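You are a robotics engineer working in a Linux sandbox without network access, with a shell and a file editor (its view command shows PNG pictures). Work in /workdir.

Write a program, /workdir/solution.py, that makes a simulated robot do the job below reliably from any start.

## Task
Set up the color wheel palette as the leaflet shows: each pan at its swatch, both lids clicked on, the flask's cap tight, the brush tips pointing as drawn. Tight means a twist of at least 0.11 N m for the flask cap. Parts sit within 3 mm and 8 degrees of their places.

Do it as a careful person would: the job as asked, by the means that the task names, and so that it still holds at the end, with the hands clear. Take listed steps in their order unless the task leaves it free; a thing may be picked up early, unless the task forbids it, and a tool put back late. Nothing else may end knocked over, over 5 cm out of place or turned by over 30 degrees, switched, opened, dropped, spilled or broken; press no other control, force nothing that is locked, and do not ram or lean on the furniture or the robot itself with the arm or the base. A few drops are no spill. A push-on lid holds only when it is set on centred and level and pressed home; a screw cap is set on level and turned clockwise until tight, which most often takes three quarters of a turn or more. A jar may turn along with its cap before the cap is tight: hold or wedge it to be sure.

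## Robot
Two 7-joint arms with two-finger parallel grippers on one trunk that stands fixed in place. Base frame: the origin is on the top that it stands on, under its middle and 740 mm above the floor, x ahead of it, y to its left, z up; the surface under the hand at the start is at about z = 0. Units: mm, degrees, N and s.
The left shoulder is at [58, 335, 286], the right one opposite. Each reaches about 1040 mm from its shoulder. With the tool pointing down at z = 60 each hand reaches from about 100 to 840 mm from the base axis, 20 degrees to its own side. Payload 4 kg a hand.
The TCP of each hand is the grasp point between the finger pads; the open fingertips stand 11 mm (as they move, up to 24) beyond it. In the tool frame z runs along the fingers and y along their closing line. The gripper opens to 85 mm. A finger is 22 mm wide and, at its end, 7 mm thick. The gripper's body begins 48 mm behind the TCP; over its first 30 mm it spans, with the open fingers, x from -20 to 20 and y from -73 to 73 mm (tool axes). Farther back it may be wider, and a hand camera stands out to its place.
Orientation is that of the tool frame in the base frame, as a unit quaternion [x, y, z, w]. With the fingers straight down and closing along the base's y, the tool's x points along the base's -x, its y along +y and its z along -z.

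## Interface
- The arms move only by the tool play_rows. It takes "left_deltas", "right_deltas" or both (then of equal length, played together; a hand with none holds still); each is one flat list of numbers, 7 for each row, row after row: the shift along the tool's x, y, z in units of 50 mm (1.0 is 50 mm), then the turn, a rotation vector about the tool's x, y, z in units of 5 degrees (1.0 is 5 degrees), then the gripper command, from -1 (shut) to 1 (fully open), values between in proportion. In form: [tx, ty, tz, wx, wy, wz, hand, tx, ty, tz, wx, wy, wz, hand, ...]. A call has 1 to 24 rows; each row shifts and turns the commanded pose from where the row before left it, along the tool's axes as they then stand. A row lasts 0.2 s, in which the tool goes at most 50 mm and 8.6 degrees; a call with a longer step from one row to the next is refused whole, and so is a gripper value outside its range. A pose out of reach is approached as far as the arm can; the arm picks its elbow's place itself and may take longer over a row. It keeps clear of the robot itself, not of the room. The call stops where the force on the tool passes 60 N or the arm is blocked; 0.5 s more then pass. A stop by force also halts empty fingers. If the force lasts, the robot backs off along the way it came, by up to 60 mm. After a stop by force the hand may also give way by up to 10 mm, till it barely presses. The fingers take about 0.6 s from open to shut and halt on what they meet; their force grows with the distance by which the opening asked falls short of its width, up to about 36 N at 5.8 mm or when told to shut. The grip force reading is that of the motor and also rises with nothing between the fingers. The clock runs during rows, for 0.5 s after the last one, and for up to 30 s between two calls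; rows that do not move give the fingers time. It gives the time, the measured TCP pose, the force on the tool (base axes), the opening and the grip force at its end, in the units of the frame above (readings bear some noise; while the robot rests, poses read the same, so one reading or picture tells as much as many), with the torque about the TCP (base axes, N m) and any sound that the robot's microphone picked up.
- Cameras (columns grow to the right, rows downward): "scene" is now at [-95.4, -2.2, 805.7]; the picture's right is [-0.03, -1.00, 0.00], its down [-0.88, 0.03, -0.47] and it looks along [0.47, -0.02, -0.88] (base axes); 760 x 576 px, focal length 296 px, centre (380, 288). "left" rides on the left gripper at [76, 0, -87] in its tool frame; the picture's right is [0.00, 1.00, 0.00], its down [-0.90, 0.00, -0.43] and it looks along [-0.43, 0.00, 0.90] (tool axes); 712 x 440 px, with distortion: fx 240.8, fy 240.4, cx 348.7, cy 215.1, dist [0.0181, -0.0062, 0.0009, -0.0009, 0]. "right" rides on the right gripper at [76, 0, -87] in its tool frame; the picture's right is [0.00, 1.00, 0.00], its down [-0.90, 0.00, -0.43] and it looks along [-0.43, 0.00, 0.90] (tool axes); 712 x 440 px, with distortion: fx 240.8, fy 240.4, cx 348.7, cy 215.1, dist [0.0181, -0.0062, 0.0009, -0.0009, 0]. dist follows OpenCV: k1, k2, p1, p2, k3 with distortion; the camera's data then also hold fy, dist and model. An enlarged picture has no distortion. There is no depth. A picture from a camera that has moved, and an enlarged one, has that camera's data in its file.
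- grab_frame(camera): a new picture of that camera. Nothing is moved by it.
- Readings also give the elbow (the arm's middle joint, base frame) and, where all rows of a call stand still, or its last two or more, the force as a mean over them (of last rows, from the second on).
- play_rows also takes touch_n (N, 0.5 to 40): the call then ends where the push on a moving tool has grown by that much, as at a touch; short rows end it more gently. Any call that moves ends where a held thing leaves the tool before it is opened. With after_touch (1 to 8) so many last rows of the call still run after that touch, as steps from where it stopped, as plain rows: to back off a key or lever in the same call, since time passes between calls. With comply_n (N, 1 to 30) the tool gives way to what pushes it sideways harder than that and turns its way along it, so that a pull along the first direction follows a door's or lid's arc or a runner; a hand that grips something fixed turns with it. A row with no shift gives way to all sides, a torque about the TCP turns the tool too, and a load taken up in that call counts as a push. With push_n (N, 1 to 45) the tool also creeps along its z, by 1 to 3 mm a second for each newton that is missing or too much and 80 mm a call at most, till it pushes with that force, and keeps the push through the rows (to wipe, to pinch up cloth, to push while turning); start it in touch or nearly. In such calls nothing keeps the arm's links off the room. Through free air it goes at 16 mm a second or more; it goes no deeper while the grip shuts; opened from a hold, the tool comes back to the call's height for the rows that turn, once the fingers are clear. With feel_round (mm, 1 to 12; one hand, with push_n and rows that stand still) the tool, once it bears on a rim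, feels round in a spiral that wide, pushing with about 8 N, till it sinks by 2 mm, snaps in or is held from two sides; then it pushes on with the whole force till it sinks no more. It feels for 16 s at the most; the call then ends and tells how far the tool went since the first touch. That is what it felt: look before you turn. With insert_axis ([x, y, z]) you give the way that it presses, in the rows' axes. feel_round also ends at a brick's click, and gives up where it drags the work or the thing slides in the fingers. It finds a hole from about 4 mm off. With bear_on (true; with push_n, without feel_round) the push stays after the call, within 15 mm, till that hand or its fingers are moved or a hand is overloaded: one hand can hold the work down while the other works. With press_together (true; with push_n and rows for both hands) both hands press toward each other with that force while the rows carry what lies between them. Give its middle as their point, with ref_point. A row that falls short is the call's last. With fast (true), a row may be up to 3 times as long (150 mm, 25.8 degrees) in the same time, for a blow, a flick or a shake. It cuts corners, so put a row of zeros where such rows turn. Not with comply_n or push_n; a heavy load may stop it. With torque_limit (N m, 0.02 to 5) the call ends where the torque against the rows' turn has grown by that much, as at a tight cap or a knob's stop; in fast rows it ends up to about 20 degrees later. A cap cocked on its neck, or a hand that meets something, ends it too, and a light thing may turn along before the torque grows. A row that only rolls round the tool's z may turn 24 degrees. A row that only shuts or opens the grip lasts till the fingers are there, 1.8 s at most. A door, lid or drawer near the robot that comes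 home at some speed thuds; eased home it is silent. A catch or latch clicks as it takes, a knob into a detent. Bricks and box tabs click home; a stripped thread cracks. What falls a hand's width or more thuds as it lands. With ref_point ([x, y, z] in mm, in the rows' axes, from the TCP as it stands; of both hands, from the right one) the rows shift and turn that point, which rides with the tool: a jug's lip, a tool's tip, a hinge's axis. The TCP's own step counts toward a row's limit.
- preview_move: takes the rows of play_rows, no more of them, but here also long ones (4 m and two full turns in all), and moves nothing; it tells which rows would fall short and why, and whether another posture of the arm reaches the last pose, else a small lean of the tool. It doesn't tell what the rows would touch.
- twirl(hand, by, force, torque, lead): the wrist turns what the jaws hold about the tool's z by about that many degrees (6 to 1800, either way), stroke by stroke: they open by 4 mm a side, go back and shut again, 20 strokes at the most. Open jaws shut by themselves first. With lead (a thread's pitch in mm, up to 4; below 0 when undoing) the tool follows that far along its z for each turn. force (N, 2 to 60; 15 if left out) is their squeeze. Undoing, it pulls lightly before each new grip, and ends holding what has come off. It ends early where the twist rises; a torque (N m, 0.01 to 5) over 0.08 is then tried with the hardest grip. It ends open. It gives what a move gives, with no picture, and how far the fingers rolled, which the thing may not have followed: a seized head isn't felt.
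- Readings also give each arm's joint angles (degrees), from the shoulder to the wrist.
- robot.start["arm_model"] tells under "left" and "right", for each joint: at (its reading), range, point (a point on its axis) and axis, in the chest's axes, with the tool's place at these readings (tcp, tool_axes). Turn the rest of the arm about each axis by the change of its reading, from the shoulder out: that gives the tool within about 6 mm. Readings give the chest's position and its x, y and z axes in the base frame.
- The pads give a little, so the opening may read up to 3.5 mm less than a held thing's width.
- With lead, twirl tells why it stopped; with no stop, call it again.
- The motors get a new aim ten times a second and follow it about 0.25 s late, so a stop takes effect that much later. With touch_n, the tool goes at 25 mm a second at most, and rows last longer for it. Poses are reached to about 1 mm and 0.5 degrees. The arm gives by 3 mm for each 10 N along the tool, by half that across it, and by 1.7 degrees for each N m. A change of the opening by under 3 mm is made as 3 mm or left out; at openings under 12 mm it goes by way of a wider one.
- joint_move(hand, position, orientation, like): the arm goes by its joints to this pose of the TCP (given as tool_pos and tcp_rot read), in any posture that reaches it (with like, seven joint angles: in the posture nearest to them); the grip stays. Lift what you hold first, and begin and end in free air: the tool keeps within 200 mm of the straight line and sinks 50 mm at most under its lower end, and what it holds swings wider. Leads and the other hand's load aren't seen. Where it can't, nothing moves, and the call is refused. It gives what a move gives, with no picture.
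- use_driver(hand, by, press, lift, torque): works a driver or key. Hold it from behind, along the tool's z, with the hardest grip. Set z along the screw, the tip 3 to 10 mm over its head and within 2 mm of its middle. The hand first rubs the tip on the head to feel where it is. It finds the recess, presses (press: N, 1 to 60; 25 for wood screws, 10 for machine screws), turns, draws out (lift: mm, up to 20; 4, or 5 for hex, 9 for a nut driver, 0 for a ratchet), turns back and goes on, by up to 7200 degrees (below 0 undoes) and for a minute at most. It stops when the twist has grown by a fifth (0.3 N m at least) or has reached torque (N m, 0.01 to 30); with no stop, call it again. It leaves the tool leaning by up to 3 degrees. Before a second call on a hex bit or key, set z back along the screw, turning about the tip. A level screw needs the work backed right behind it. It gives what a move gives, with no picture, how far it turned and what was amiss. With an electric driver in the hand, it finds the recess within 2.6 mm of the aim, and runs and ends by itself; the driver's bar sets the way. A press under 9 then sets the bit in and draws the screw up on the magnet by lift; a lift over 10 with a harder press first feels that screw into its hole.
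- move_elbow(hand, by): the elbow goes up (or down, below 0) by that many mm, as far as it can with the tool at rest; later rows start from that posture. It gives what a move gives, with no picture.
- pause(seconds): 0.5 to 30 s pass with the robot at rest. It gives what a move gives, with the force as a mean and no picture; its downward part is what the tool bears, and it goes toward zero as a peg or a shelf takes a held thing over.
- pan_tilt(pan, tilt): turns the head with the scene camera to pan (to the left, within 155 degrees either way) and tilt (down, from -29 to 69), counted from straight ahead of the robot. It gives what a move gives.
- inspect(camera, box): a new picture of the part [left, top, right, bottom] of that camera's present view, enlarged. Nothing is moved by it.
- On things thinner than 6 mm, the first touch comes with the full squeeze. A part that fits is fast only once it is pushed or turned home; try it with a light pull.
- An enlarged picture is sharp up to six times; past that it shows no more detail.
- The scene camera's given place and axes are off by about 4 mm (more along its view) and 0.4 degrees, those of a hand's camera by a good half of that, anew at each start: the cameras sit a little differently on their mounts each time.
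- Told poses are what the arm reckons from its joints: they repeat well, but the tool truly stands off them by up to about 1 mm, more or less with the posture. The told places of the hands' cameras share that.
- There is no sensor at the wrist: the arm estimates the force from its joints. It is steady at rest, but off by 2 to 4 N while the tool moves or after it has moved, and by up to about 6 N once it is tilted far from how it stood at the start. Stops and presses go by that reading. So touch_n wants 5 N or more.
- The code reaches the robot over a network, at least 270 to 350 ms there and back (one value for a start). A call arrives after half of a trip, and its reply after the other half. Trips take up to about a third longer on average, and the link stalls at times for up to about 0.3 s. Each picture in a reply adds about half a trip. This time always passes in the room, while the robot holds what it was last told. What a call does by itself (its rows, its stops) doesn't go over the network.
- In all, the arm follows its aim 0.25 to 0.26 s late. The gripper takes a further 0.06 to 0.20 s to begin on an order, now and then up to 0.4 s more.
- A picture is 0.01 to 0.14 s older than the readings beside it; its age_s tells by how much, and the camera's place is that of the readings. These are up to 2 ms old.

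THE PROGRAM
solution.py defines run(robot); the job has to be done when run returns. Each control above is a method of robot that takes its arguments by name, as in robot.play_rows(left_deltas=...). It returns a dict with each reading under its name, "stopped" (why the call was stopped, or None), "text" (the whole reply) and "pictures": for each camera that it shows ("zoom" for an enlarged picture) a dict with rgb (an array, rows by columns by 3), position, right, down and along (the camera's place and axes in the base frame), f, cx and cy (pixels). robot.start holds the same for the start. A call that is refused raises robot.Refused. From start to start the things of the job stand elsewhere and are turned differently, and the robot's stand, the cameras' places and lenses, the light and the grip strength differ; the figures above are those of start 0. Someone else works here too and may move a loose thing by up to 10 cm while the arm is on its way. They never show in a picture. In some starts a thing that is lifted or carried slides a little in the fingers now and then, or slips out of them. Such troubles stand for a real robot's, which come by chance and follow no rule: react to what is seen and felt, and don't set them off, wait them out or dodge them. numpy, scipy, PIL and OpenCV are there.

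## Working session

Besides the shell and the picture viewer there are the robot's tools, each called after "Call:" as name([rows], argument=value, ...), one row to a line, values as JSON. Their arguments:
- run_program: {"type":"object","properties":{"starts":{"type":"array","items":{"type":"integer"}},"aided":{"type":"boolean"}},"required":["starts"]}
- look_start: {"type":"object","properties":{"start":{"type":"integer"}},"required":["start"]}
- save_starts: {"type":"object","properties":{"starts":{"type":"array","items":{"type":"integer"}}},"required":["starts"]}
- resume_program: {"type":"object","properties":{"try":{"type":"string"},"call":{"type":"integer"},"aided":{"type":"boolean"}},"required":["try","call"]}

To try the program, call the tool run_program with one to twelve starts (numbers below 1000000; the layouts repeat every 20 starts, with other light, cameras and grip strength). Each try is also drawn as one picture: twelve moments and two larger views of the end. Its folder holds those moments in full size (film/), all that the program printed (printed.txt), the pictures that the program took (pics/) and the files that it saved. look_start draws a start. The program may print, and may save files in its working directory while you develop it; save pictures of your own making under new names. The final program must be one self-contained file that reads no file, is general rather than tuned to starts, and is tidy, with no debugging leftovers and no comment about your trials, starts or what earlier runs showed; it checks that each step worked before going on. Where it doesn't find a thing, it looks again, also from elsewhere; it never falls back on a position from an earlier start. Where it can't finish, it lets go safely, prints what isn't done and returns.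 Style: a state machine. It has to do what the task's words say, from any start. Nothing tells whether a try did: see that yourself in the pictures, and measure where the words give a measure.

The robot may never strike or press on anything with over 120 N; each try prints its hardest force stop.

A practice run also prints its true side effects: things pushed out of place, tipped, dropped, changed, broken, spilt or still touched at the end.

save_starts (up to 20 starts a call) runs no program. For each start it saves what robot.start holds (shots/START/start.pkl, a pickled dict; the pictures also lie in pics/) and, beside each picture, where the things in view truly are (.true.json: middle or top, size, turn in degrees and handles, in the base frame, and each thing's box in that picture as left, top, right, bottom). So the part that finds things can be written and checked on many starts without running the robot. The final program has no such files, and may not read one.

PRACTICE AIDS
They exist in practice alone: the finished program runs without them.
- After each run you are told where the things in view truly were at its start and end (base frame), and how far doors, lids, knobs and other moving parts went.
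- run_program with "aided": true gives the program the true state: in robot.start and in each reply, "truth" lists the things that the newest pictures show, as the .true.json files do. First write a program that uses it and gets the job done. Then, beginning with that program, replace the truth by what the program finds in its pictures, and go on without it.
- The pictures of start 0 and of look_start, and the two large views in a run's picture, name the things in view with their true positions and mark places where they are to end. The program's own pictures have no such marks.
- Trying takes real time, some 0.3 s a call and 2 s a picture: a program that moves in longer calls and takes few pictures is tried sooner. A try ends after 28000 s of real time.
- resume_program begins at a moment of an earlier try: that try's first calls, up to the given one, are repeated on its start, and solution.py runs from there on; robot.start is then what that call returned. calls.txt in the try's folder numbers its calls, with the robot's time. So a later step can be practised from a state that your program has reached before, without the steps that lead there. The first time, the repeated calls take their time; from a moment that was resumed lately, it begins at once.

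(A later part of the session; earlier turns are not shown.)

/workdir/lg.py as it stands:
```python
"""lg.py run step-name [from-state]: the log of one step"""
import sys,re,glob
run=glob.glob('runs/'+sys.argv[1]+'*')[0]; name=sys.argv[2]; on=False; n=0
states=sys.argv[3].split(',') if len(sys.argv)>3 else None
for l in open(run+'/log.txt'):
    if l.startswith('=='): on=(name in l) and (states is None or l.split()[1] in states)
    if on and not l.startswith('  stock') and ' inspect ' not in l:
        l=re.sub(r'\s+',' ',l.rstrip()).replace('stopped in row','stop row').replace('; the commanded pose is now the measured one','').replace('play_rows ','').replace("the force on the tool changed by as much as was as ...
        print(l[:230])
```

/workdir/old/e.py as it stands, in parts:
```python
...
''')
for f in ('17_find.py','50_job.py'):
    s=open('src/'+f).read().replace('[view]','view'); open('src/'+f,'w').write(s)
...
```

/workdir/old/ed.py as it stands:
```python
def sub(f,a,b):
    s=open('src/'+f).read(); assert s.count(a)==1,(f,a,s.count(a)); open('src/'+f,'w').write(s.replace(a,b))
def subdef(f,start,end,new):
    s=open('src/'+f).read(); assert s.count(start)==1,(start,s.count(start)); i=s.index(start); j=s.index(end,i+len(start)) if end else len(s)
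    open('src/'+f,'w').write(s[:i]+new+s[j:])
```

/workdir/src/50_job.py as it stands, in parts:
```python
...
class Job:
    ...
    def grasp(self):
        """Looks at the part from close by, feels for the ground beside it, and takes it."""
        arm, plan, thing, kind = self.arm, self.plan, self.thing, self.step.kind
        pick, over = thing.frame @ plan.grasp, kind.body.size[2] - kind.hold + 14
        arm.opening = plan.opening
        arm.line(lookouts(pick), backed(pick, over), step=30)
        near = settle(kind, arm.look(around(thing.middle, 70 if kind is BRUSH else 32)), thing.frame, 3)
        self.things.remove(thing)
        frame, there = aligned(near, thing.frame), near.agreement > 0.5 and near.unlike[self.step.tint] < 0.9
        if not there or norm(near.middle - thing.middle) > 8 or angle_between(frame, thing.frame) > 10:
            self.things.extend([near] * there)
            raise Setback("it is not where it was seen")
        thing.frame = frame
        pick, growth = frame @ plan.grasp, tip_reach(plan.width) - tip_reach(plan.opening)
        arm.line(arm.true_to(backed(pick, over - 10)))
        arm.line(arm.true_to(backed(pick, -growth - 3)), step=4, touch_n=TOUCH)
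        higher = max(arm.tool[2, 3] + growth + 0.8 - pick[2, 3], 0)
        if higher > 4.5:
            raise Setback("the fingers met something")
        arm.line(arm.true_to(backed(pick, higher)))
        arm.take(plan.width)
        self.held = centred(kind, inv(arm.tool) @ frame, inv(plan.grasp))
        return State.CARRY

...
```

```bash
cd /workdir; python - <<'E'
from ed import *
sub('50_job.py','''            self.things.extend([near] * there)
''','''            self.things += [near] if there else []
''')
E
python lg.py 017_start16 "umber" 2>/dev/null| grep -v "wheel" | grep -v "^ #" | cut -c1-170 | head -60; echo; python lg.py 017_start17 "left cup" 2>/dev/null| grep -v "wheel" | grep -v "^ #" | cut -c1-170 | head -36
```

```text
== APPROACH umber pan (real 261 cpu 26)
 plan left thing [211.02 306.38 3.86] yaw 25.7 tilt 0.0 agr 1.00 odd 0.03 vs umber whol [ 0. 0.4 -2.6] lean 20 w 20/34 spin 64 h 50 q [-63. 57. -97. 125. 38. 79. 98.]
 plan left thing [212.09 306.04 5.07] yaw 25.5 tilt 0.0 agr 1.00 odd 0.03 vs umber whol [ 1.1 0. -1.4] lean 20 w 20/34 spin 64 h 50 q [-63. 56. -97. 125. 38. 79. 99.]
== GRASP umber pan (real 267 cpu 26)
 near [212.13 306.26 5.61] yaw 25.5 tilt 0.0 agr 1.00 odd 0.05 moved [0. 0.2 0.5] 0.0 vs umber whol [ 1.1 0.3 -0.9]
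== CARRY umber pan (real 270 cpu 26)
== SEAT umber pan (real 273 cpu 26)
 held [-1.66 -1.14 27.13] dr [-0. -6.4 -0.1] d [ 0.83 -1.14 -3.53] agr 0.98
 off seat [ 0.33 -0.57 32.2 ] r[-0.2 -6.1 -0. ]
!! SETBACK SEAT it has slid too far in the fingers
== RECOVER umber pan (real 274 cpu 26)
== SEARCH umber pan (real 281 cpu 26)
== CHOOSE umber pan (real 285 cpu 27)
== APPROACH umber pan (real 285 cpu 27)
 plan left thing [212.47 304.81 3.65] yaw 25.5 tilt 0.0 agr 1.00 odd 0.01 vs umber whol [ 0.5 -0.2 -2.9] lean -20 w 20/34 spin -115 h 50 q [-62. 36. -77. 125. 24. 65. -57
 plan left thing [212.66 305.06 5.24] yaw 25.5 tilt 0.3 agr 1.00 odd 0.03 vs umber whol [ 0.6 0. -1.3] lean -20 w 20/34 spin -115 h 50 q [-63. 36. -78. 125. 24. 65. -57.]
== GRASP umber pan (real 290 cpu 27)
 near [212.34 305.04 5.49] yaw 25.5 tilt 0.0 agr 1.00 odd 0.05 moved [-0.3 -0. 0.3] 0.3 vs umber whol [ 0.3 0. -1. ]
== CARRY umber pan (real 293 cpu 27)
== SEAT umber pan (real 297 cpu 27)
 held [-9.22 -0.12 38.12] dr [ 0. -30.3 0.3] d [-11.57 -0.12 7.25] agr 0.67
 off seat [-12.6 0.45 22.78] r[-0.4 30.4 -0.5]
 held [-9.97 -0.08 38.13] dr [-0. 1.1 0.2] d [-0.76 0.04 0.02] agr 0.53
 off seat [-1.1 0.01 6.93] r[ 0.1 -0.8 -0.2]
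 held [-9.82 -0.26 38.16] dr [ 0. -0.1 0.2] d [ 0.16 -0.18 0.03] agr 0.53
 off seat [-0.19 -0.51 6.99] r[-0.4 0.3 0.1]
 down [ 0.13 -0.03 -7.11] r[-0.4 0.3 0.1]
 down [ 0.13 -0.03 -7.11] r[-0.4 0.3 0.1]
 held [-9.25 -0.17 38.13] dr [0. 0.5 0.1] d [ 0.56 0.09 -0.03] agr 0.55
 off seat [ 0.3 -0.43 7.18] r[-0.2 -0.2 -0. ]
 down [ 0.29 -0.15 -7.59] r[-0.2 0.2 -0. ]
 down [ 0.29 -0.15 -7.59] r[-0.2 0.2 -0. ]
 held [-9.68 0.11 38.11] dr [ 0.1 -0.1 0.1] d [-0.43 0.28 -0.02] agr 0.54
 off seat [-0.15 0.69 6.78] r[-0.1 0.4 -0.1]
 down [ 0.12 -0.68 -7.71] r[-0.2 0.4 -0.1]
 down [ 0.12 -0.68 -7.71] r[-0.2 0.4 -0.1]
 held [-9.29 -0.08 38.12] dr [0. 0.4 0.1] d [ 0.39 -0.19 0.01] agr 0.54
 off seat [ 0.38 -0.05 8.24] r[-0.1 0.1 -0.2]
 down [ 0.59 -0.67 -6.59] r[-0.2 -0.5 0.3]
 down [ 0.59 -0.67 -6.59] r[-0.2 -0.5 0.3]
 held [-9.36 0. 38.06] dr [ 0.1 -0.3 0.1] d [-0.07 0.08 -0.06] agr 0.53
 off seat [ 0.34 -0.22 7.61] r[ 0. -0.1 0.2]
 down [ 0.27 -0.53 -6.4 ] r[ 0. -0.2 0.2]
 down [ 0.27 -0.53 -6.4 ] r[ 0. -0.2 0.2]
 held [-9.54 0.42 37.91] dr [ 0. -0.2 0.1] d [-0.18 0.42 -0.15] agr 0.55
 off seat [-0.2 -0.39 7.19] r[0.1 0.1 0.2]
 down [ 0.63 -0.9 -7.02] r[-0.1 -0.1 0.1]
 down [ 0.63 -0.9 -7.02] r[-0.1 -0.1 0.1]
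 held [-9.18 0.01 37.99] dr [0.1 0.2 0.1] d [ 0.36 -0.41 0.08] agr 0.54
 off seat [ 0.62 -0.4 7.34] r[ 0.2 -0.3 0. ]
 down [ 1.34 -0.23 -4.16] r[-0. -0.3 0. ]
 down [ 1.34 -0.23 -4.16] r[-0. -0.3 0. ]
 held [-9.21 0.82 37.94] dr [ 0.1 0.1 -0. ] d [-0.02 0.82 -0.05] agr 0.51
 off seat [ 0.3 -0.11 8.35] r[ 0.2 -0.3 0.1]
 down [ 0.44 -0.68 -5.82] r[0.1 0.1 0. ]
 down [ 0.44 -0.68 -5.82] r[0.1 0.1 0. ]
!! SETBACK SEAT it does not go into its seat
== RECOVER umber pan (real 324 cpu 30)
== SEARCH umber pan (real 331 cpu 30)
== CHOOSE umber pan (real 337 cpu 30)

== APPROACH left cup (real 248 cpu 25)
 plan right thing [ 213.81 -222.48 2.34] yaw 131.7 tilt 0.0 agr 0.91 odd 0.23 vs dipper cup [ 1.8 -0.5 -3.7] lean 20 w 36/50 spin -12 h 50 q [-35. 36. -73. 121. 22. 64. 1
 plan right thing [ 211.22 -223.11 5.42] yaw 115.2 tilt 0.0 agr 1.00 odd 0.06 vs dipper cup [-0.8 -1.1 -0.6] lean 20 w 36/50 spin -25 h 50 q [-34. 36. -73. 121. 22. 64. 1
== GRASP left cup (real 253 cpu 26)
 near [ 211.85 -223.03 6.02] yaw 114.8 tilt 0.0 agr 1.00 odd 0.13 moved [0.6 0.1 0.6] 0.0 vs dipper cup [-0.1 -1. 0. ]
== CARRY left cup (real 257 cpu 26)
== SEAT left cup (real 259 cpu 26)
 held [-7.4 -0.04 38.57] dr [ 0.1 -0.7 0. ] d [-1.25 -0.04 -0.58] agr 0.91
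 off seat [-0.83 0.76 24.98] r[-0.4 0.6 -0.3]
 held [-6.57 -1.05 38.41] dr [0.1 0.4 0.1] d [ 0.83 -1. -0.16] agr 0.90
 off seat [-0.75 1.92 8.6 ] r[ 0.4 -0.1 -0.3]
 held [-6.6 -0.72 38.79] dr [ 0.2 -0. 0.1] d [-0.03 0.33 0.38] agr 0.91
 off seat [0.6 0.87 7.93] r[ 0.5 0.1 -0.3]
 held [-6.31 -0.96 38.91] dr [0.1 0. 0.1] d [ 0.29 -0.24 0.12] agr 0.93
 off seat [-0.23 0.34 7.75] r[ 0.5 0.1 -0.2]
 down [-0.81 -0.15 3.29] r[ 0.1 0.2 -0.1]
 down [-0.73 -0.37 3.29] r[ 0. 0.1 -0.2]
 held [-6.29 -0.72 38.82] dr [-0.1 0.2 -0. ] d [ 0.03 0.25 -0.09] agr 0.96
 off seat [0.22 0.06 8.13] r[ 0.2 0.1 -0.4]
 down [-0.45 0.2 3.32] r[0.2 0.2 0.3]
 down [-0.58 -0.07 3.35] r[ 0.2 -0.1 0.3]
 held [-6.56 -0.98 38.82] dr [-0. -0. -0.] d [-0.27 -0.26 -0.01] agr 0.94
 off seat [-0.62 0.22 7.79] r[ 0.2 -0.2 0.4]
 down [0.68 0.02 4.09] r[ 0.3 -0.2 -0.1]
 down [ 0.68 -0.18 4.09] r[ 0.3 -0.2 -0.1]
 held [-6.75 -0.65 38.73] dr [-0. -0.2 -0. ] d [-0.2 0.33 -0.08] agr 0.93
 off seat [0.52 0.08 7.86] r[ 0.1 -0. -0.1]
 down [-1.02 -0.61 3.4 ] r[-0.5 0. -0.3]
 down [-1.02 -0.61 3.4 ] r[-0.5 0. -0.3]
== RELEASE left cup (real 282 cpu 26)
== VERIFY left cup (real 283 cpu 26)
 sits left cup False [ 0.12 -3.25 -0.51] yaw -0.9 tilt 0.2 agr 0.97 unlike 0.20
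 sits left cup False [ 0.26 -3.18 -1.2 ] yaw -1.0 tilt 0.2 agr 0.98 unlike 0.13
!! SETBACK VERIFY it does not sit in its seat
== RECOVER left cup (real 285 cpu 26)
== SEARCH left cup (real 285 cpu 26)Traceback (most recent call last):
  File "<stdin>", line 1, in <module>
ModuleNotFoundError: No module named 'ed'
```

```bash
cd /workdir; python lg.py 017_start17 "green brush" 2>/dev/null| grep -v "wheel" | cut -c1-170 | head -48; python lg.py 017_start17 "right cup's lid" 2>/dev/null| grep -v "wheel" | grep -v "^ #" | cut -c1-170 | head -12
```

```text
== APPROACH green brush (real 501 cpu 45)
 plan right thing [ 486.58 -237.68 14.08] yaw -90.1 tilt 0.0 agr 0.98 odd 0.06 lean -0 w 10/24 spin 90 h 65 q [ -27. 44. -66. 100. 44. 67. -142.]
 #472 r n2 p[339.8, 22.2, 162.7] F[-1.2, 0.8, -1.4] w41.6 t820
 #473 r n1 p[340.0, 22.0, 162.3] F[-1.4, 0.7, -1.6] w84.8 t822
 #474 joint_move r n0 p[486.0, -237.8, 163.7] F[-1.8, 0.4, -1.0] w84.8 t826
 plan right thing [ 484.67 -236.58 16.94] yaw -90.0 tilt 0.0 agr 0.97 odd 0.07 lean -0 w 10/24 spin 90 h 65 q [ -27. 43. -66. 100. 43. 66. -142.]
== GRASP green brush (real 506 cpu 46)
 #476 r n5 p[485.2, -236.2, 64.8] F[-2.8, -0.7, -1.3] w23.2 t830
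 near [ 485.16 -232.96 10.62] yaw -90.1 tilt 5.0 agr 0.98 odd 0.02 moved [ 0.5 3.6 -6.3] 5.0
 #478 r n1 p[485.3, -236.8, 48.7] F[-1.8, -1.3, -0.7] w23.2 t832
 #479 r n6 {'touch_n': 7.0} p[485.3, -234.9, 30.9] F[-2.4, 0.9, 0.5] w23.7 t834 stop row 6 (right hand): TOUCH
 #480 r n1 p[485.3, -234.6, 31.8] F[-2.6, 1.0, -0.7] w23.2 t835
 #481 r n1 p[485.3, -234.6, 31.8] F[-2.8, 1.2, -0.7] w9.7 t836
== CARRY green brush (real 510 cpu 46)
 #482 r n5 p[484.7, -235.1, 85.7] F[-0.7, 1.4, -0.8] w9.7 t838
 #483 r n19 p[310.1, -148.6, 86.7] F[-1.6, 1.2, -2.2] w9.7 t843
== SEAT green brush (real 513 cpu 46)
 held [-4.55 -0.11 24.8 ] dr [-0. -1.7 0.2] d [-4.74 -0.11 3.56] agr 0.84
 off seat [-4.87 0.04 31.92] r[ 0.2 2.1 -0.3]
 #485 r n1 p[313.7, -147.7, 67.9] F[-2.7, 1.8, -0.1] w9.7 t844
 #486 r n3 p[314.7, -149.4, 64.1] F[-2.6, -0.4, -0.5] w9.7 t846
 held [-4.54 -0.32 24.79] dr [ 0. -0.1 -0.1] d [ 0. -0.2 -0.01] agr 0.83
 off seat [ 0.63 -0.88 9.23] r[0.2 0.3 0.1]
 #488 r n1 p[314.0, -148.3, 67.8] F[-1.8, 0.1, -1.1] w9.7 t847
 #489 r n3 p[313.7, -148.8, 64.1] F[-1.3, 1.4, -0.8] w9.7 t849
 held [-4.01 -0.36 24.73] dr [-0. 0.3 0.2] d [ 0.53 -0.04 -0.06] agr 0.83
 off seat [-0.24 -0.24 9.41] r[0.2 0. 0. ]
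 #491 r n11 {'touch_n': 7.0} p[313.8, -148.3, 49.4] F[-0.4, 0.8, -0.4] w9.7 t852
 down [-0.16 0.31 -5.29] r[0.2 0. 0. ]
 down [-0.16 0.31 -5.29] r[0.2 0. 0. ]
 #492 r n1 p[314.1, -148.4, 65.2] F[-0.6, -0.8, -1.0] w9.7 t853
 held [-4.28 -0.17 24.63] dr [ 0. 0.3 -0. ] d [-0.27 0.19 -0.1 ] agr 0.86
 off seat [ 0.2 -0.07 10.71] r[ 0.3 -0.4 0. ]
 #494 r n11 {'touch_n': 7.0} p[314.6, -148.4, 48.8] F[-1.5, -0.1, -1.1] w9.7 t857
 down [ 0.43 -0.05 -5.65] r[ 0.2 0.2 -0.1]
 down [ 0.43 -0.05 -5.65] r[ 0.2 0.2 -0.1]
 #495 r n1 p[314.1, -148.9, 64.8] F[-1.9, -0.4, -0.9] w9.7 t858
 held [-2.08 -0.21 21.41] dr [ 0. 1.7 -0.1] d [ 2.2 -0.04 -3.23] agr 0.90
 off seat [ 2.09 -0.35 13.39] r[ 0.2 -1.6 0. ]
 #497 r n1 p[313.2, -147.5, 65.8] F[-0.8, 1.4, -1.7] w9.7 t859
 #498 r n3 p[312.5, -149.0, 60.8] F[-3.0, 3.8, -0.7] w9.7 t861
 held [-2.45 -0.16 21.32] dr [0. 0.1 0. ] d [-0.37 0.04 -0.09] agr 0.90
 off seat [-0.48 -0.58 9.74] r[0.2 0. 0.1]
 #500 r n11 {'touch_n': 7.0} p[312.7, -148.8, 46.2] F[-0.5, -0.7, 0.9] w9.7 t864
 down [-0.3 -0.33 -4.86] r[0.2 0. 0.1]
 down [-0.3 -0.33 -4.86] r[0.2 0. 0.1]
 #501 r n1 p[312.5, -148.1, 61.3] F[-1.9, 0.1, -3.6] w9.7 t865
 held [-2.17 0.03 21.24] dr [ 0. 0.1 -0. ] d [ 0.28 0.2 -0.07] agr 0.92
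== APPROACH right cup's lid (real 353 cpu 36)
 plan right thing [ 297.15 -344.77 6.06] yaw 95.7 tilt 0.0 agr 0.92 odd 0.10 lean -10 w 42/56 spin -6 h 70 q [-46. 30. -77. 126. 38. 64. 2.]
 plan right thing [ 296.07 -346.16 3.82] yaw 55.2 tilt 6.8 agr 1.00 odd 0.10 lean 20 w 42/56 spin 5 h 70 q [-79. 37. -79. 123. 27. 59. 79.]
 plan right thing [ 296.24 -344.55 3.77] yaw 49.1 tilt 0.0 agr 1.00 odd 0.10 lean 20 w 42/56 spin 11 h 70 q [-93. 42. -85. 126. 26. 56. 82.]
 plan right thing [ 296.49 -344.04 2.68] yaw 44.1 tilt 0.0 agr 1.00 odd 0.10 lean 10 w 42/56 spin -14 h 70 q [-73. 35. -82. 125. 31. 59. 97.]
 plan right thing [ 296.65 -345.16 2.74] yaw 80.0 tilt 0.0 agr 1.00 odd 0.09 lean 10 w 42/56 spin 10 h 70 q [-75. 35. -83. 125. 31. 58. 94.]
== GRASP right cup's lid (real 361 cpu 38)
 near [ 297.22 -345.43 5.34] yaw 80.2 tilt 14.7 agr 0.97 odd 0.06 moved [ 0.6 -0.3 2.6] 14.7
!! SETBACK GRASP it is not where it was seen
== RECOVER right cup's lid (real 362 cpu 38)
== SEARCH right cup's lid (real 363 cpu 38)
== CHOOSE right cup's lid (real 368 cpu 40)
```

```bash
cd /workdir && ls && ls old | head -80 && wc -l src/*.py && cat mk.sh
```

```text
a3.py
a4.py
a6.py
a8.py
a9.py
c1.py
col.pkl
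d0.txt
d1.txt
d8.py
dd.py
dev.py
dv.py
lg.py
lib0.py
lib1.py
mk.sh
off0.pkl
old
p2.py
p3.py
pics
rec0.pkl
rec1.pkl
rp.py
runs
s1.py
shots
solution.py
src
src_016
start0
tile.py
tilt.pkl
v
a1.py
a10.py
a2.py
a5.py
a7.py
d1.py
d10.py
d11.py
d12.py
d2.py
d3.py
d4.py
d5.py
d6.py
d7.py
d9.py
e.py
e1.py
e2.py
e3.py
e4.py
e5.py
e6.py
ed.py
g1.py
g2.py
g3.py
g4.py
k1.py
m1.py
m2.py
m3.py
p1.py
q1.py
q2.py
t1.py
x1.py
   91 src/00_head.py
  245 src/10_shapes.py
  142 src/15_kit.py
  235 src/17_find.py
   73 src/20_chain.py
  221 src/30_robot.py
  111 src/40_plan.py
  456 src/50_job.py
 1574 total
#!/bin/sh
# mk.sh [dev|extra files]: builds solution.py
cd /workdir; cat src/*.py "$@" > solution.py; python -m pyflakes solution.py 2>/dev/null; python -c "import solution"
```

```bash
cd /workdir && cat src/50_job.py
```

```text
# ------------------------------------------------------------------ the job

class State(Enum):
    SURVEY = auto()
    CALIBRATE = auto()
    CHOOSE = auto()
    SEARCH = auto()
    APPROACH = auto()
    GRASP = auto()
    CARRY = auto()
    SEAT = auto()
    RELEASE = auto()
    PRESS = auto()
    SCREW = auto()
    UNSCREW = auto()
    VERIFY = auto()
    RECOVER = auto()
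    INSPECT = auto()
    END = auto()


MOST_SETBACKS = 12    # for one step, and for the work between the steps
MOST_INSPECTIONS = 3
TOUCH = 7.0
LID_PUSH = 38.0
CAP_TORQUE, CAP_PITCH = 0.17, 2.4
LEAST_TURN = 270.0    # of a cap that is not cocked


class Job:
    """The state machine. Each state is a method that returns the next state or raises a Setback."""

    def __init__(self, robot):
        self.robot, self.head = robot, Camera(robot, "scene")
        self.arms = [Arm(robot, side) for side in ("left", "right")]
        self.arm, self.uncalibrated = self.arms[0], self.arms[::-1]
        self.steps, self.things, self.wheel = leaflet(), [], None
        self.step = self.thing = self.plan = None
        self.held = None    # the part in the tool's frame
        self.spot = None    # where the part was last known to be
        self.shunned, self.looked_from, self.setbacks, self.inspections = [], [], 0, 0

    def run(self):
        state = State.SURVEY
        while state is not State.END:
            try:
                state = getattr(self, state.name.lower())()
            except (Setback, self.robot.Refused) as trouble:
                self.count(state, trouble)
                state = State.RECOVER if self.setbacks < MOST_SETBACKS else State.END
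        self.finish()

    def count(self, state, trouble):
        """Books a setback on the step, or on the whole job when there is no step to go on with."""
        print(f"{self.step.name if self.step else 'palette'}, {state.name.lower()}: {trouble}")
        account = self.step if self.step and self.step.setbacks < MOST_SETBACKS else self
        account.setbacks += MOST_SETBACKS // 2 if state in (State.SURVEY, State.SEARCH) else 1

    # ---- what is known of the table

    def seat_of(self, step):
        return self.wheel @ (step.under.placed @ step.seat if step.under else step.seat)

    def placed(self, *but):
        return [step.kind.body.at(self.wheel @ step.placed) for step in self.steps
                if step.placed is not None and step not in but]

    def solids(self, but=None):
        if self.wheel is None:
            return TRUNK
        return [*(thing.solid for thing in self.things if thing is not but), *self.placed(),
                *(solid.at(self.wheel) for solid in FIXTURES), *TRUNK]

    def height_over(self, thing, seat):
        """The height at which the thing's foot passes all that is on the way to its seat."""
        way = np.linspace(thing.frame[:3, 3], seat[:3, 3], 30)
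        tops = [WHEEL_TOP + 14.5, thing.frame[2, 3], seat[2, 3] + thing.kind.sunk]
        for solid in (*self.placed(), *(other.solid for other in self.things if other is not thing)):
            way[:, 2] = solid.frame[2, 3]
            if solid.distance(way).min() < (110 if thing.kind is BRUSH else 55):
                tops.append(solid.skin(50)[:, 2].max())
        return max(tops) + 12

    def is_placed(self, thing, view):
        """Whether the view's thing is a part that sits in its seat, be it misjudged in its depth."""
        beyond = thing.middle + 60 * unit(thing.middle - view.eye)
        steps = [step for step in self.steps if step.placed is not None]
        return any(solid.distance(thing.middle) < 2 or thing.tint == step.tint and solid.hides(view.eye, beyond)
                   for step, solid in zip(steps, self.placed()))

    def take_stock(self, view):
        """Brings the list of loose parts up to date with the view."""
        found = [thing for thing in find_things(view, self.wheel) if not self.is_placed(thing, view)]
        for old in self.things:
            new = next((thing for thing in found if thing.overlaps(old)), None)
            if new is None and old.shows_in(view.behind([*self.placed(), *TRUNK])):
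                old = settle(old.kind, view, old.frame, 8)
                if old.merit > 0.52 and not any(old.overlaps(thing) for thing in found):
                    found.append(old)
            elif new is None:
                found.append(old)
            elif new.kind is old.kind and old.grain < 0.7 * new.grain \
                    and norm(new.middle - old.middle) < 4 + 12 * new.grain:
                new.frame, new.grain = old.frame, old.grain
        self.things = found

    def parts_for(self, step):
        """The loose parts that suit the step, when all of their kind are dealt out by their colours."""
        wanted = [other for other in self.steps if other.kind is step.kind and other.placed is None]
        things = [thing for thing in self.things if thing.kind is step.kind]
        costs = np.reshape([min(thing.unlike[other.tint], 0.7) - 0.2 * thing.merit
                            for other in wanted for thing in things], (len(wanted), len(things)))
        return [things[column] for row, column in zip(*linear_sum_assignment(costs))
                if wanted[row].tint == step.tint and things[column].unlike[step.tint] < 0.6]

    def part_for(self, step):
        """Of the parts that suit the step, the nearest to the spot or else to its seat."""
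        place = self.seat_of(step)[:3, 3] if self.spot is None else self.spot
        return min(self.parts_for(step), key=lambda thing: norm(thing.middle - place), default=None)

    # ---- looking

    def park(self, but=None):
        """Takes the hands out of the way, the working one first."""
        for arm in sorted(self.arms, key=lambda arm: arm is not self.arm):
            if arm is not but:
                self.arm = arm
                arm.park(self.solids())

    def go(self, arm, postures):
        """Makes the arm the working one and brings it to one of the postures."""
        self.park(but=arm)
        self.arm = arm
        arm.travel(postures, self.solids())

    def gaze(self, arm, place, radius, height, yaws, tiles=(1, 1)):
        self.go(arm, arm.postures_at(arm.gazes(place, height, yaws)))
        return arm.look(around(place, radius), tiles)

    def overview(self):
        with contextlib.suppress(Setback):
            self.park()
        self.robot.pan_tilt(pan=0, tilt=62)
        frame = View([self.robot.grab_frame(camera="scene")["pictures"]["scene"]]).told
        return self.head.look(frame, grid((0, 560), (-600, 600), [0]), (3, 2))

    def sweep(self, weights, count):
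        """Hands' views, each from a fresh vantage that shows most of the ground that still weighs."""
        for _ in range(count):
            gains = {(arm, index): gain * (1.3 if arm is self.arm else 1) for arm in self.arms
                     for index, gain in enumerate(arm.vantages[1] @ weights) if (arm, index) not in self.looked_from}
            self.looked_from.append(max(gains, key=gains.get))
            arm, index = self.looked_from[-1]
            posture, shown = (each[index] for each in arm.vantages)
            try:
                self.go(arm, posture[None])
            except Setback as trouble:
                print(f"a view is left out: {trouble}")
                continue
            yield arm.look(GROUND[shown * weights >= 0.2 * max(shown * weights)], (2, 2))
            weights = weights * (1 - 0.8 * shown)

    def views(self, spot=None):
        """Views of the table, each from elsewhere, beginning around the spot."""
        distances = norm(GROUND - ([300, 0, 0] if spot is None else spot), axis=1)
        if spot is not None:
            yield from self.sweep(np.exp(-(distances / 100) ** 2), 3)
        yield self.overview()
        yield from self.sweep(np.exp(-distances / 500), 14)

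    def sight_wheel(self, view, blinds=()):
        """Measures the wheel in a hand's view."""
        guess = pose([*self.wheel[:2, 3], WHEEL_TOP], yawed(yaw_of(self.wheel)))
        wheel, agreement = fit(WHEEL, view, guess, (2, 2, 1.5, 0.3, 0.3, 1), blinds=[*self.placed(), *blinds])
        if agreement < 0.4:
            raise Setback("the palette is not where it was")
        self.wheel = wheel

    def sight_held(self):
        """Measures the part in the fingers and the wheel under it, in one picture."""
        arm, kind = self.arm, self.step.kind
        guess = arm.tool @ self.held
        marks = around(self.seat_of(self.step)[:3, 3], 100 if kind is BRUSH else 45)
        view = arm.look(np.vstack([marks, around(apply(guess, UP * kind.patch[0]), max(kind.body.size[:2]) / 2 + 8)]))
        frame, agreement = gripped(kind, view, guess, arm.tool, self.plan.width)
        if agreement < 0.4:
            raise Setback("it does not show in the fingers")
        self.held = inv(arm.tool) @ frame
        self.sight_wheel(view, [kind.body.at(frame)])

    def sits(self, step, view, leeway=1.0):
        """The step's part as the view has it, and whether it sits in its seat."""
        seat = shifted(self.seat_of(step), -UP * step.kind.drawn_on)
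        thing = settle(step.kind, view.behind(self.placed(step, step.under)), seat, 2)
        off = inv(seat) @ thing.frame
        turned = abs(wrapped(yaw_of(off), step.kind.period)) if step.kind.period else 0
        worst = max(norm(off[:2, 3]) / 2, abs(off[2, 3]) / 1.8, tilt_of(off) / 5, turned / 5)
        return thing, thing.agreement > 0.35 and thing.unlike[step.tint] < 0.7 and worst < leeway

    # ---- poses of the tool

    def over_seat(self, height):
        """The tool's pose with the held part at the height over its seat."""
        return shifted(self.seat_of(self.step), UP * height) @ self.plan.twist @ inv(self.held)

    def height_of_held(self):
        return (self.arm.tool @ self.held - self.seat_of(self.step))[2, 3]

    def upright(self, height, opening):
        """The tool pointing straight down, with its fingertips at the height over the seat."""
        yaw = yaw_of(self.arm.aim @ pose(rotation=tool_down(0).T))
        return pose(self.seat_of(self.step)[:3, 3] + UP * (height + tip_reach(opening)), tool_down(yaw))

    # ---- the states

    def survey(self):
        for view in self.views():
            self.wheel = find_wheel(view)
            if self.wheel is not None:
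                self.take_stock(view)
                return State.CALIBRATE
        raise Setback("it was not found")

    def calibrate(self):
        """Finds how a hand's camera truly sits, from three views of the wheel."""
        arm, views, wheels = self.uncalibrated[0], [], []
        for yaws in ((70, 50, 30), (0, -15, 15), (-70, -50, -30)):
            views.append(self.gaze(arm, self.wheel[:3, 3], 120, 165 + 5 * self.setbacks, arm.sign * np.array(yaws)))
            wheels.append(find_wheel(views[-1]))
            if wheels[-1] is None:
                raise Setback("a hand's camera does not find it")
        mount, self.wheel, miss = lens_mount(views, wheels)
        if miss > 2:
            raise Setback("a hand's views of it disagree")
        arm.camera.mount = mount
        self.uncalibrated.remove(arm)
        return State.CALIBRATE if self.uncalibrated else State.CHOOSE

    def choose(self):
        """Takes up the first step that is still open."""
        step = next((step for step in self.steps if step.placed is None and step.setbacks < MOST_SETBACKS
                     and (step.under is None or step.under.placed is not None)), None)
        if step is not self.step:
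            self.step, self.spot, self.shunned, self.looked_from = step, None, [], []
        if step is None:
            return State.INSPECT
        self.thing = self.part_for(step)
        return State.SEARCH if self.thing is None else State.APPROACH

    def search(self):
        for view in self.views(self.spot):
            wheel = find_wheel(view)
            if wheel is not None and norm((wheel - self.wheel)[:2, 3]) > 2 + 20 * view.grain(wheel[:3, 3]) ** 2:
                self.wheel = pose([*wheel[:2, 3], WHEEL_TOP], yawed(yaw_of(wheel)))
            self.take_stock(view)
            if self.part_for(self.step):
                return State.CHOOSE
        raise Setback("it was not found")

    def approach(self):
        """Goes over the part, and plans anew till the plan rests on a look from there."""
        for looks in range(5):
            thing, seat = self.thing, self.seat_of(self.step)
            self.spot, self.plan = thing.middle, None
            self.plan = plan = plan_move(self.arms, thing, seat, self.wheel, self.height_over(thing, seat),
                                         self.solids(thing), self.shunned)
            arm = plan.arm
            if (looks and arm is self.arm and np.abs(plan.posture - arm.read("joint angles")).max() < 12
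                    and norm((lookouts(thing.frame @ plan.grasp) - arm.tool)[:3, 3]) < 30):
                return State.GRASP
            self.go(arm, plan.posture[None])
            self.take_stock(arm.look(around(thing.middle, 115 if thing.kind is BRUSH else 90)))
            self.plan, self.thing = None, self.part_for(self.step)
            if self.thing is None:
                return State.SEARCH
        raise Setback("it is not seen twice in one place")

    def grasp(self):
        """Looks at the part from close by, feels for the ground beside it, and takes it."""
        arm, plan, thing, kind = self.arm, self.plan, self.thing, self.step.kind
        pick, over = thing.frame @ plan.grasp, kind.body.size[2] - kind.hold + 14
        arm.opening = plan.opening
        arm.line(lookouts(pick), backed(pick, over), step=30)
        near = settle(kind, arm.look(around(thing.middle, 70 if kind is BRUSH else 32)), thing.frame, 3)
        self.things.remove(thing)
        frame, there = aligned(near, thing.frame), near.agreement > 0.5 and near.unlike[self.step.tint] < 0.9
        if not there or norm(near.middle - thing.middle) > 8 or angle_between(frame, thing.frame) > 10:
            self.things.extend([near] * there)
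            raise Setback("it is not where it was seen")
        thing.frame = frame
        pick, growth = frame @ plan.grasp, tip_reach(plan.width) - tip_reach(plan.opening)
        arm.line(arm.true_to(backed(pick, over - 10)))
        arm.line(arm.true_to(backed(pick, -growth - 3)), step=4, touch_n=TOUCH)
        higher = max(arm.tool[2, 3] + growth + 0.8 - pick[2, 3], 0)
        if higher > 4.5:
            raise Setback("the fingers met something")
        arm.line(arm.true_to(backed(pick, higher)))
        arm.take(plan.width)
        self.held = centred(kind, inv(arm.tool) @ frame, inv(plan.grasp))
        return State.CARRY

    def carry(self):
        arm, plan = self.arm, self.plan
        arm.lift(plan.height - self.thing.frame[2, 3], step=12)
        arm.line(self.over_seat(plan.height - self.seat_of(self.step)[2, 3]), spin=plan.spin)
        return State.SEAT

    def seat(self):
        """Lines the part up over its seat and lowers it in by feel."""
        arm, kind, misses = self.arm, self.step.kind, 0
        for _ in range(10):
            self.sight_held()
            goal = self.over_seat(kind.sunk + 3)
            if clearance(self.over_seat(1), self.plan.width, self.solids()) < 0:
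                raise Setback("it has slid too far in the fingers")
            off = ((arm.tool - goal) @ self.held)[:3, 3]
            if norm(off[:2]) > 1.0 or abs(off[2]) > 2 or angle_between(arm.tool, goal) > 2:
                arm.line(arm.true_to(shifted(goal, UP * 4)))
                arm.line(arm.true_to(goal), step=2)
                continue
            highest = max(kind.sunk - (2.3 if misses < 2 else 1.1), 1.8)
            arm.line(*(arm.true_to(self.over_seat(height)) for height in (kind.sunk + 1, -6)), step=1.5, touch_n=TOUCH)
            if self.height_of_held() > highest:
                arm.lift(-6, step=1.2, touch_n=TOUCH + 2)
            if -3.5 < self.height_of_held() <= highest:
                return State.SCREW if kind is CAP else State.RELEASE
            misses += 1
            arm.lift(kind.sunk + 3 - (arm.aim @ self.held - self.seat_of(self.step))[2, 3])
        raise Setback("it does not go into its seat")

    def release(self):
        self.spot, self.held = self.seat_of(self.step)[:3, 3], None
        self.arm.grip(self.plan.width + 7)
        return State.PRESS if self.step.kind is LID else State.VERIFY

    def press(self):
        """Presses the lid home with the shut fingers."""
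        arm, top = self.arm, LID.body.size[2]
        arm.lift(top + 12)
        arm.grip(0)
        arm.line(self.upright(top + 5, 0))
        arm.line(arm.true_to(self.upright(top - 28, 0)), step=1.5, touch_n=LID_PUSH)
        arm.line(self.upright(top + 3, 0), step=8)
        arm.grip(LID.body.size[0] + 14)
        return State.VERIFY

    def screw(self):
        """Turns the cap till it is tight."""
        arm, width, turned = self.arm, CAP.body.size[0], 0
        self.spot, self.held = self.seat_of(self.step)[:3, 3], None
        upright = self.upright(CAP.hold, width)
        if angle_between(arm.tool, upright) > 1.5:
            arm.grip(width + 10)
            arm.line(arm.true_to(upright), step=3)
        for _ in range(3):
            turned += arm.twirl(by=720, torque=CAP_TORQUE, lead=CAP_PITCH)
            if arm.reply["stopped"]:
                break
        if "torque asked for" in str(arm.reply["stopped"]) and turned > LEAST_TURN:
            arm.grip(width + 14)
            return State.VERIFY
        self.count(State.SCREW, "it does not get tight on its thread")
        return State.UNSCREW if self.step.setbacks < MOST_SETBACKS else State.RECOVER

    def unscrew(self):
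        """Takes a cocked cap off again."""
        arm = self.arm
        arm.twirl(by=-1440, lead=-CAP_PITCH)
        arm.take(CAP.body.size[0])
        self.held = inv(self.upright(CAP.hold, arm.holds)) @ self.seat_of(self.step) @ self.plan.twist
        arm.line(self.over_seat(CAP.sunk + 10), step=4)
        return State.SEAT

    def verify(self):
        """Lifts the hand off the part and sees whether it sits in its seat."""
        arm, step, seat = self.arm, self.step, self.seat_of(self.step)
        for height in (14, 80):
            arm.lift(seat[2, 3] + step.kind.body.size[2] + height - arm.tip[2])
            view = arm.look(around(self.spot, 100 if step.kind is BRUSH else 50))
            self.sight_wheel(view, [step.kind.body.at(seat)])
            thing, sits = self.sits(step, view, 2 if step.under else 1)
            if sits:
                break
        if not sits or step.kind is LID and "snap" not in arm.heard:
            if thing.merit > 0.5:
                self.things.append(thing)
            raise Setback("it did not click" if sits else "it does not sit in its seat")
        seat = inv(self.wheel) @ self.seat_of(step)
        step.placed = shifted(seat, (inv(self.wheel) @ thing.frame - seat)[:3, 3] * (1, 1, 0))
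        self.plan = None
        return State.CHOOSE

    def recover(self):
        """Sets down what the hand holds, draws it up, and looks anew."""
        arm = self.arm
        if self.plan is not None:
            self.shunned.append((self.plan.arm, self.thing.frame @ self.plan.grasp))
        if arm.holds:
            self.put_back()
        elif self.held is not None:
            self.spot = arm.tip * (1, 1, 0) + UP * WHEEL_TOP
        self.held = self.plan = None
        if arm.opening == 0:
            arm.grip(arm.read("width") + 7)
        arm.rise()
        if self.uncalibrated:
            return State.SURVEY
        return State.SEARCH if self.step and self.step.setbacks < MOST_SETBACKS else State.CHOOSE

    def put_back(self):
        """Sets the held part down where it was taken; if that has failed once, where it is."""
        arm, plan = self.arm, self.plan
        self.plan, self.spot = None, arm.tip * (1, 1, 0) + UP * WHEEL_TOP
        if plan is not None:
            self.spot, back = self.thing.middle, self.thing.frame @ plan.grasp
            high = shifted(back, UP * (plan.height - self.thing.frame[2, 3]))
            arm.lift(max(high[2, 3] - arm.aim[2, 3], 0), step=12)
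            arm.line(high, spin=0 if norm((high - arm.aim)[:2, 3]) < 5 else -plan.spin)
        arm.lift(-max(arm.tip[2], 0), step=3, touch_n=TOUCH)
        arm.grip(arm.holds + 7)

    def inspect(self):
        """Looks the palette over; what is not seen in its seat from any of three sides is taken up again."""
        covered = [step.under for step in self.steps if step.placed is not None]
        doubted = [step for step in self.steps if step.placed is not None and step not in covered]
        for yaws in ((0, -20, 20), (60, 80, 40), (-60, -80, -40)):
            if doubted:
                view = self.gaze(self.arm, apply(self.wheel, [0, -30, 0]), 165, 190, yaws, (2, 2))
                self.sight_wheel(view)
                doubted = [step for step in doubted if not self.sits(step, view, 2)[1]]
        for step in doubted:
            print(f"{step.name}, inspect: it is no longer in its seat")
            step.placed = None
        for step in self.steps:
            step.setbacks = 0
        self.inspections += 1
        done = all(step.placed is not None for step in self.steps)
        return State.END if done or self.inspections >= MOST_INSPECTIONS else State.CHOOSE

    def finish(self):
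        """Lets go safely, clears the hands away, and tells what is not done."""
        for arm in sorted(self.arms, key=lambda arm: arm is not self.arm):
            try:
                if arm.holds:
                    self.put_back()
                arm.park(self.solids())
            except (Setback, self.robot.Refused) as trouble:
                print(f"{arm.side} hand, clearing away: {trouble}")
        undone = [step.name for step in self.steps if step.placed is None]
        print(f"Not done: {', '.join(undone)}." if undone else "The palette is set up.")


def run(robot):
    Job(robot).run()
```

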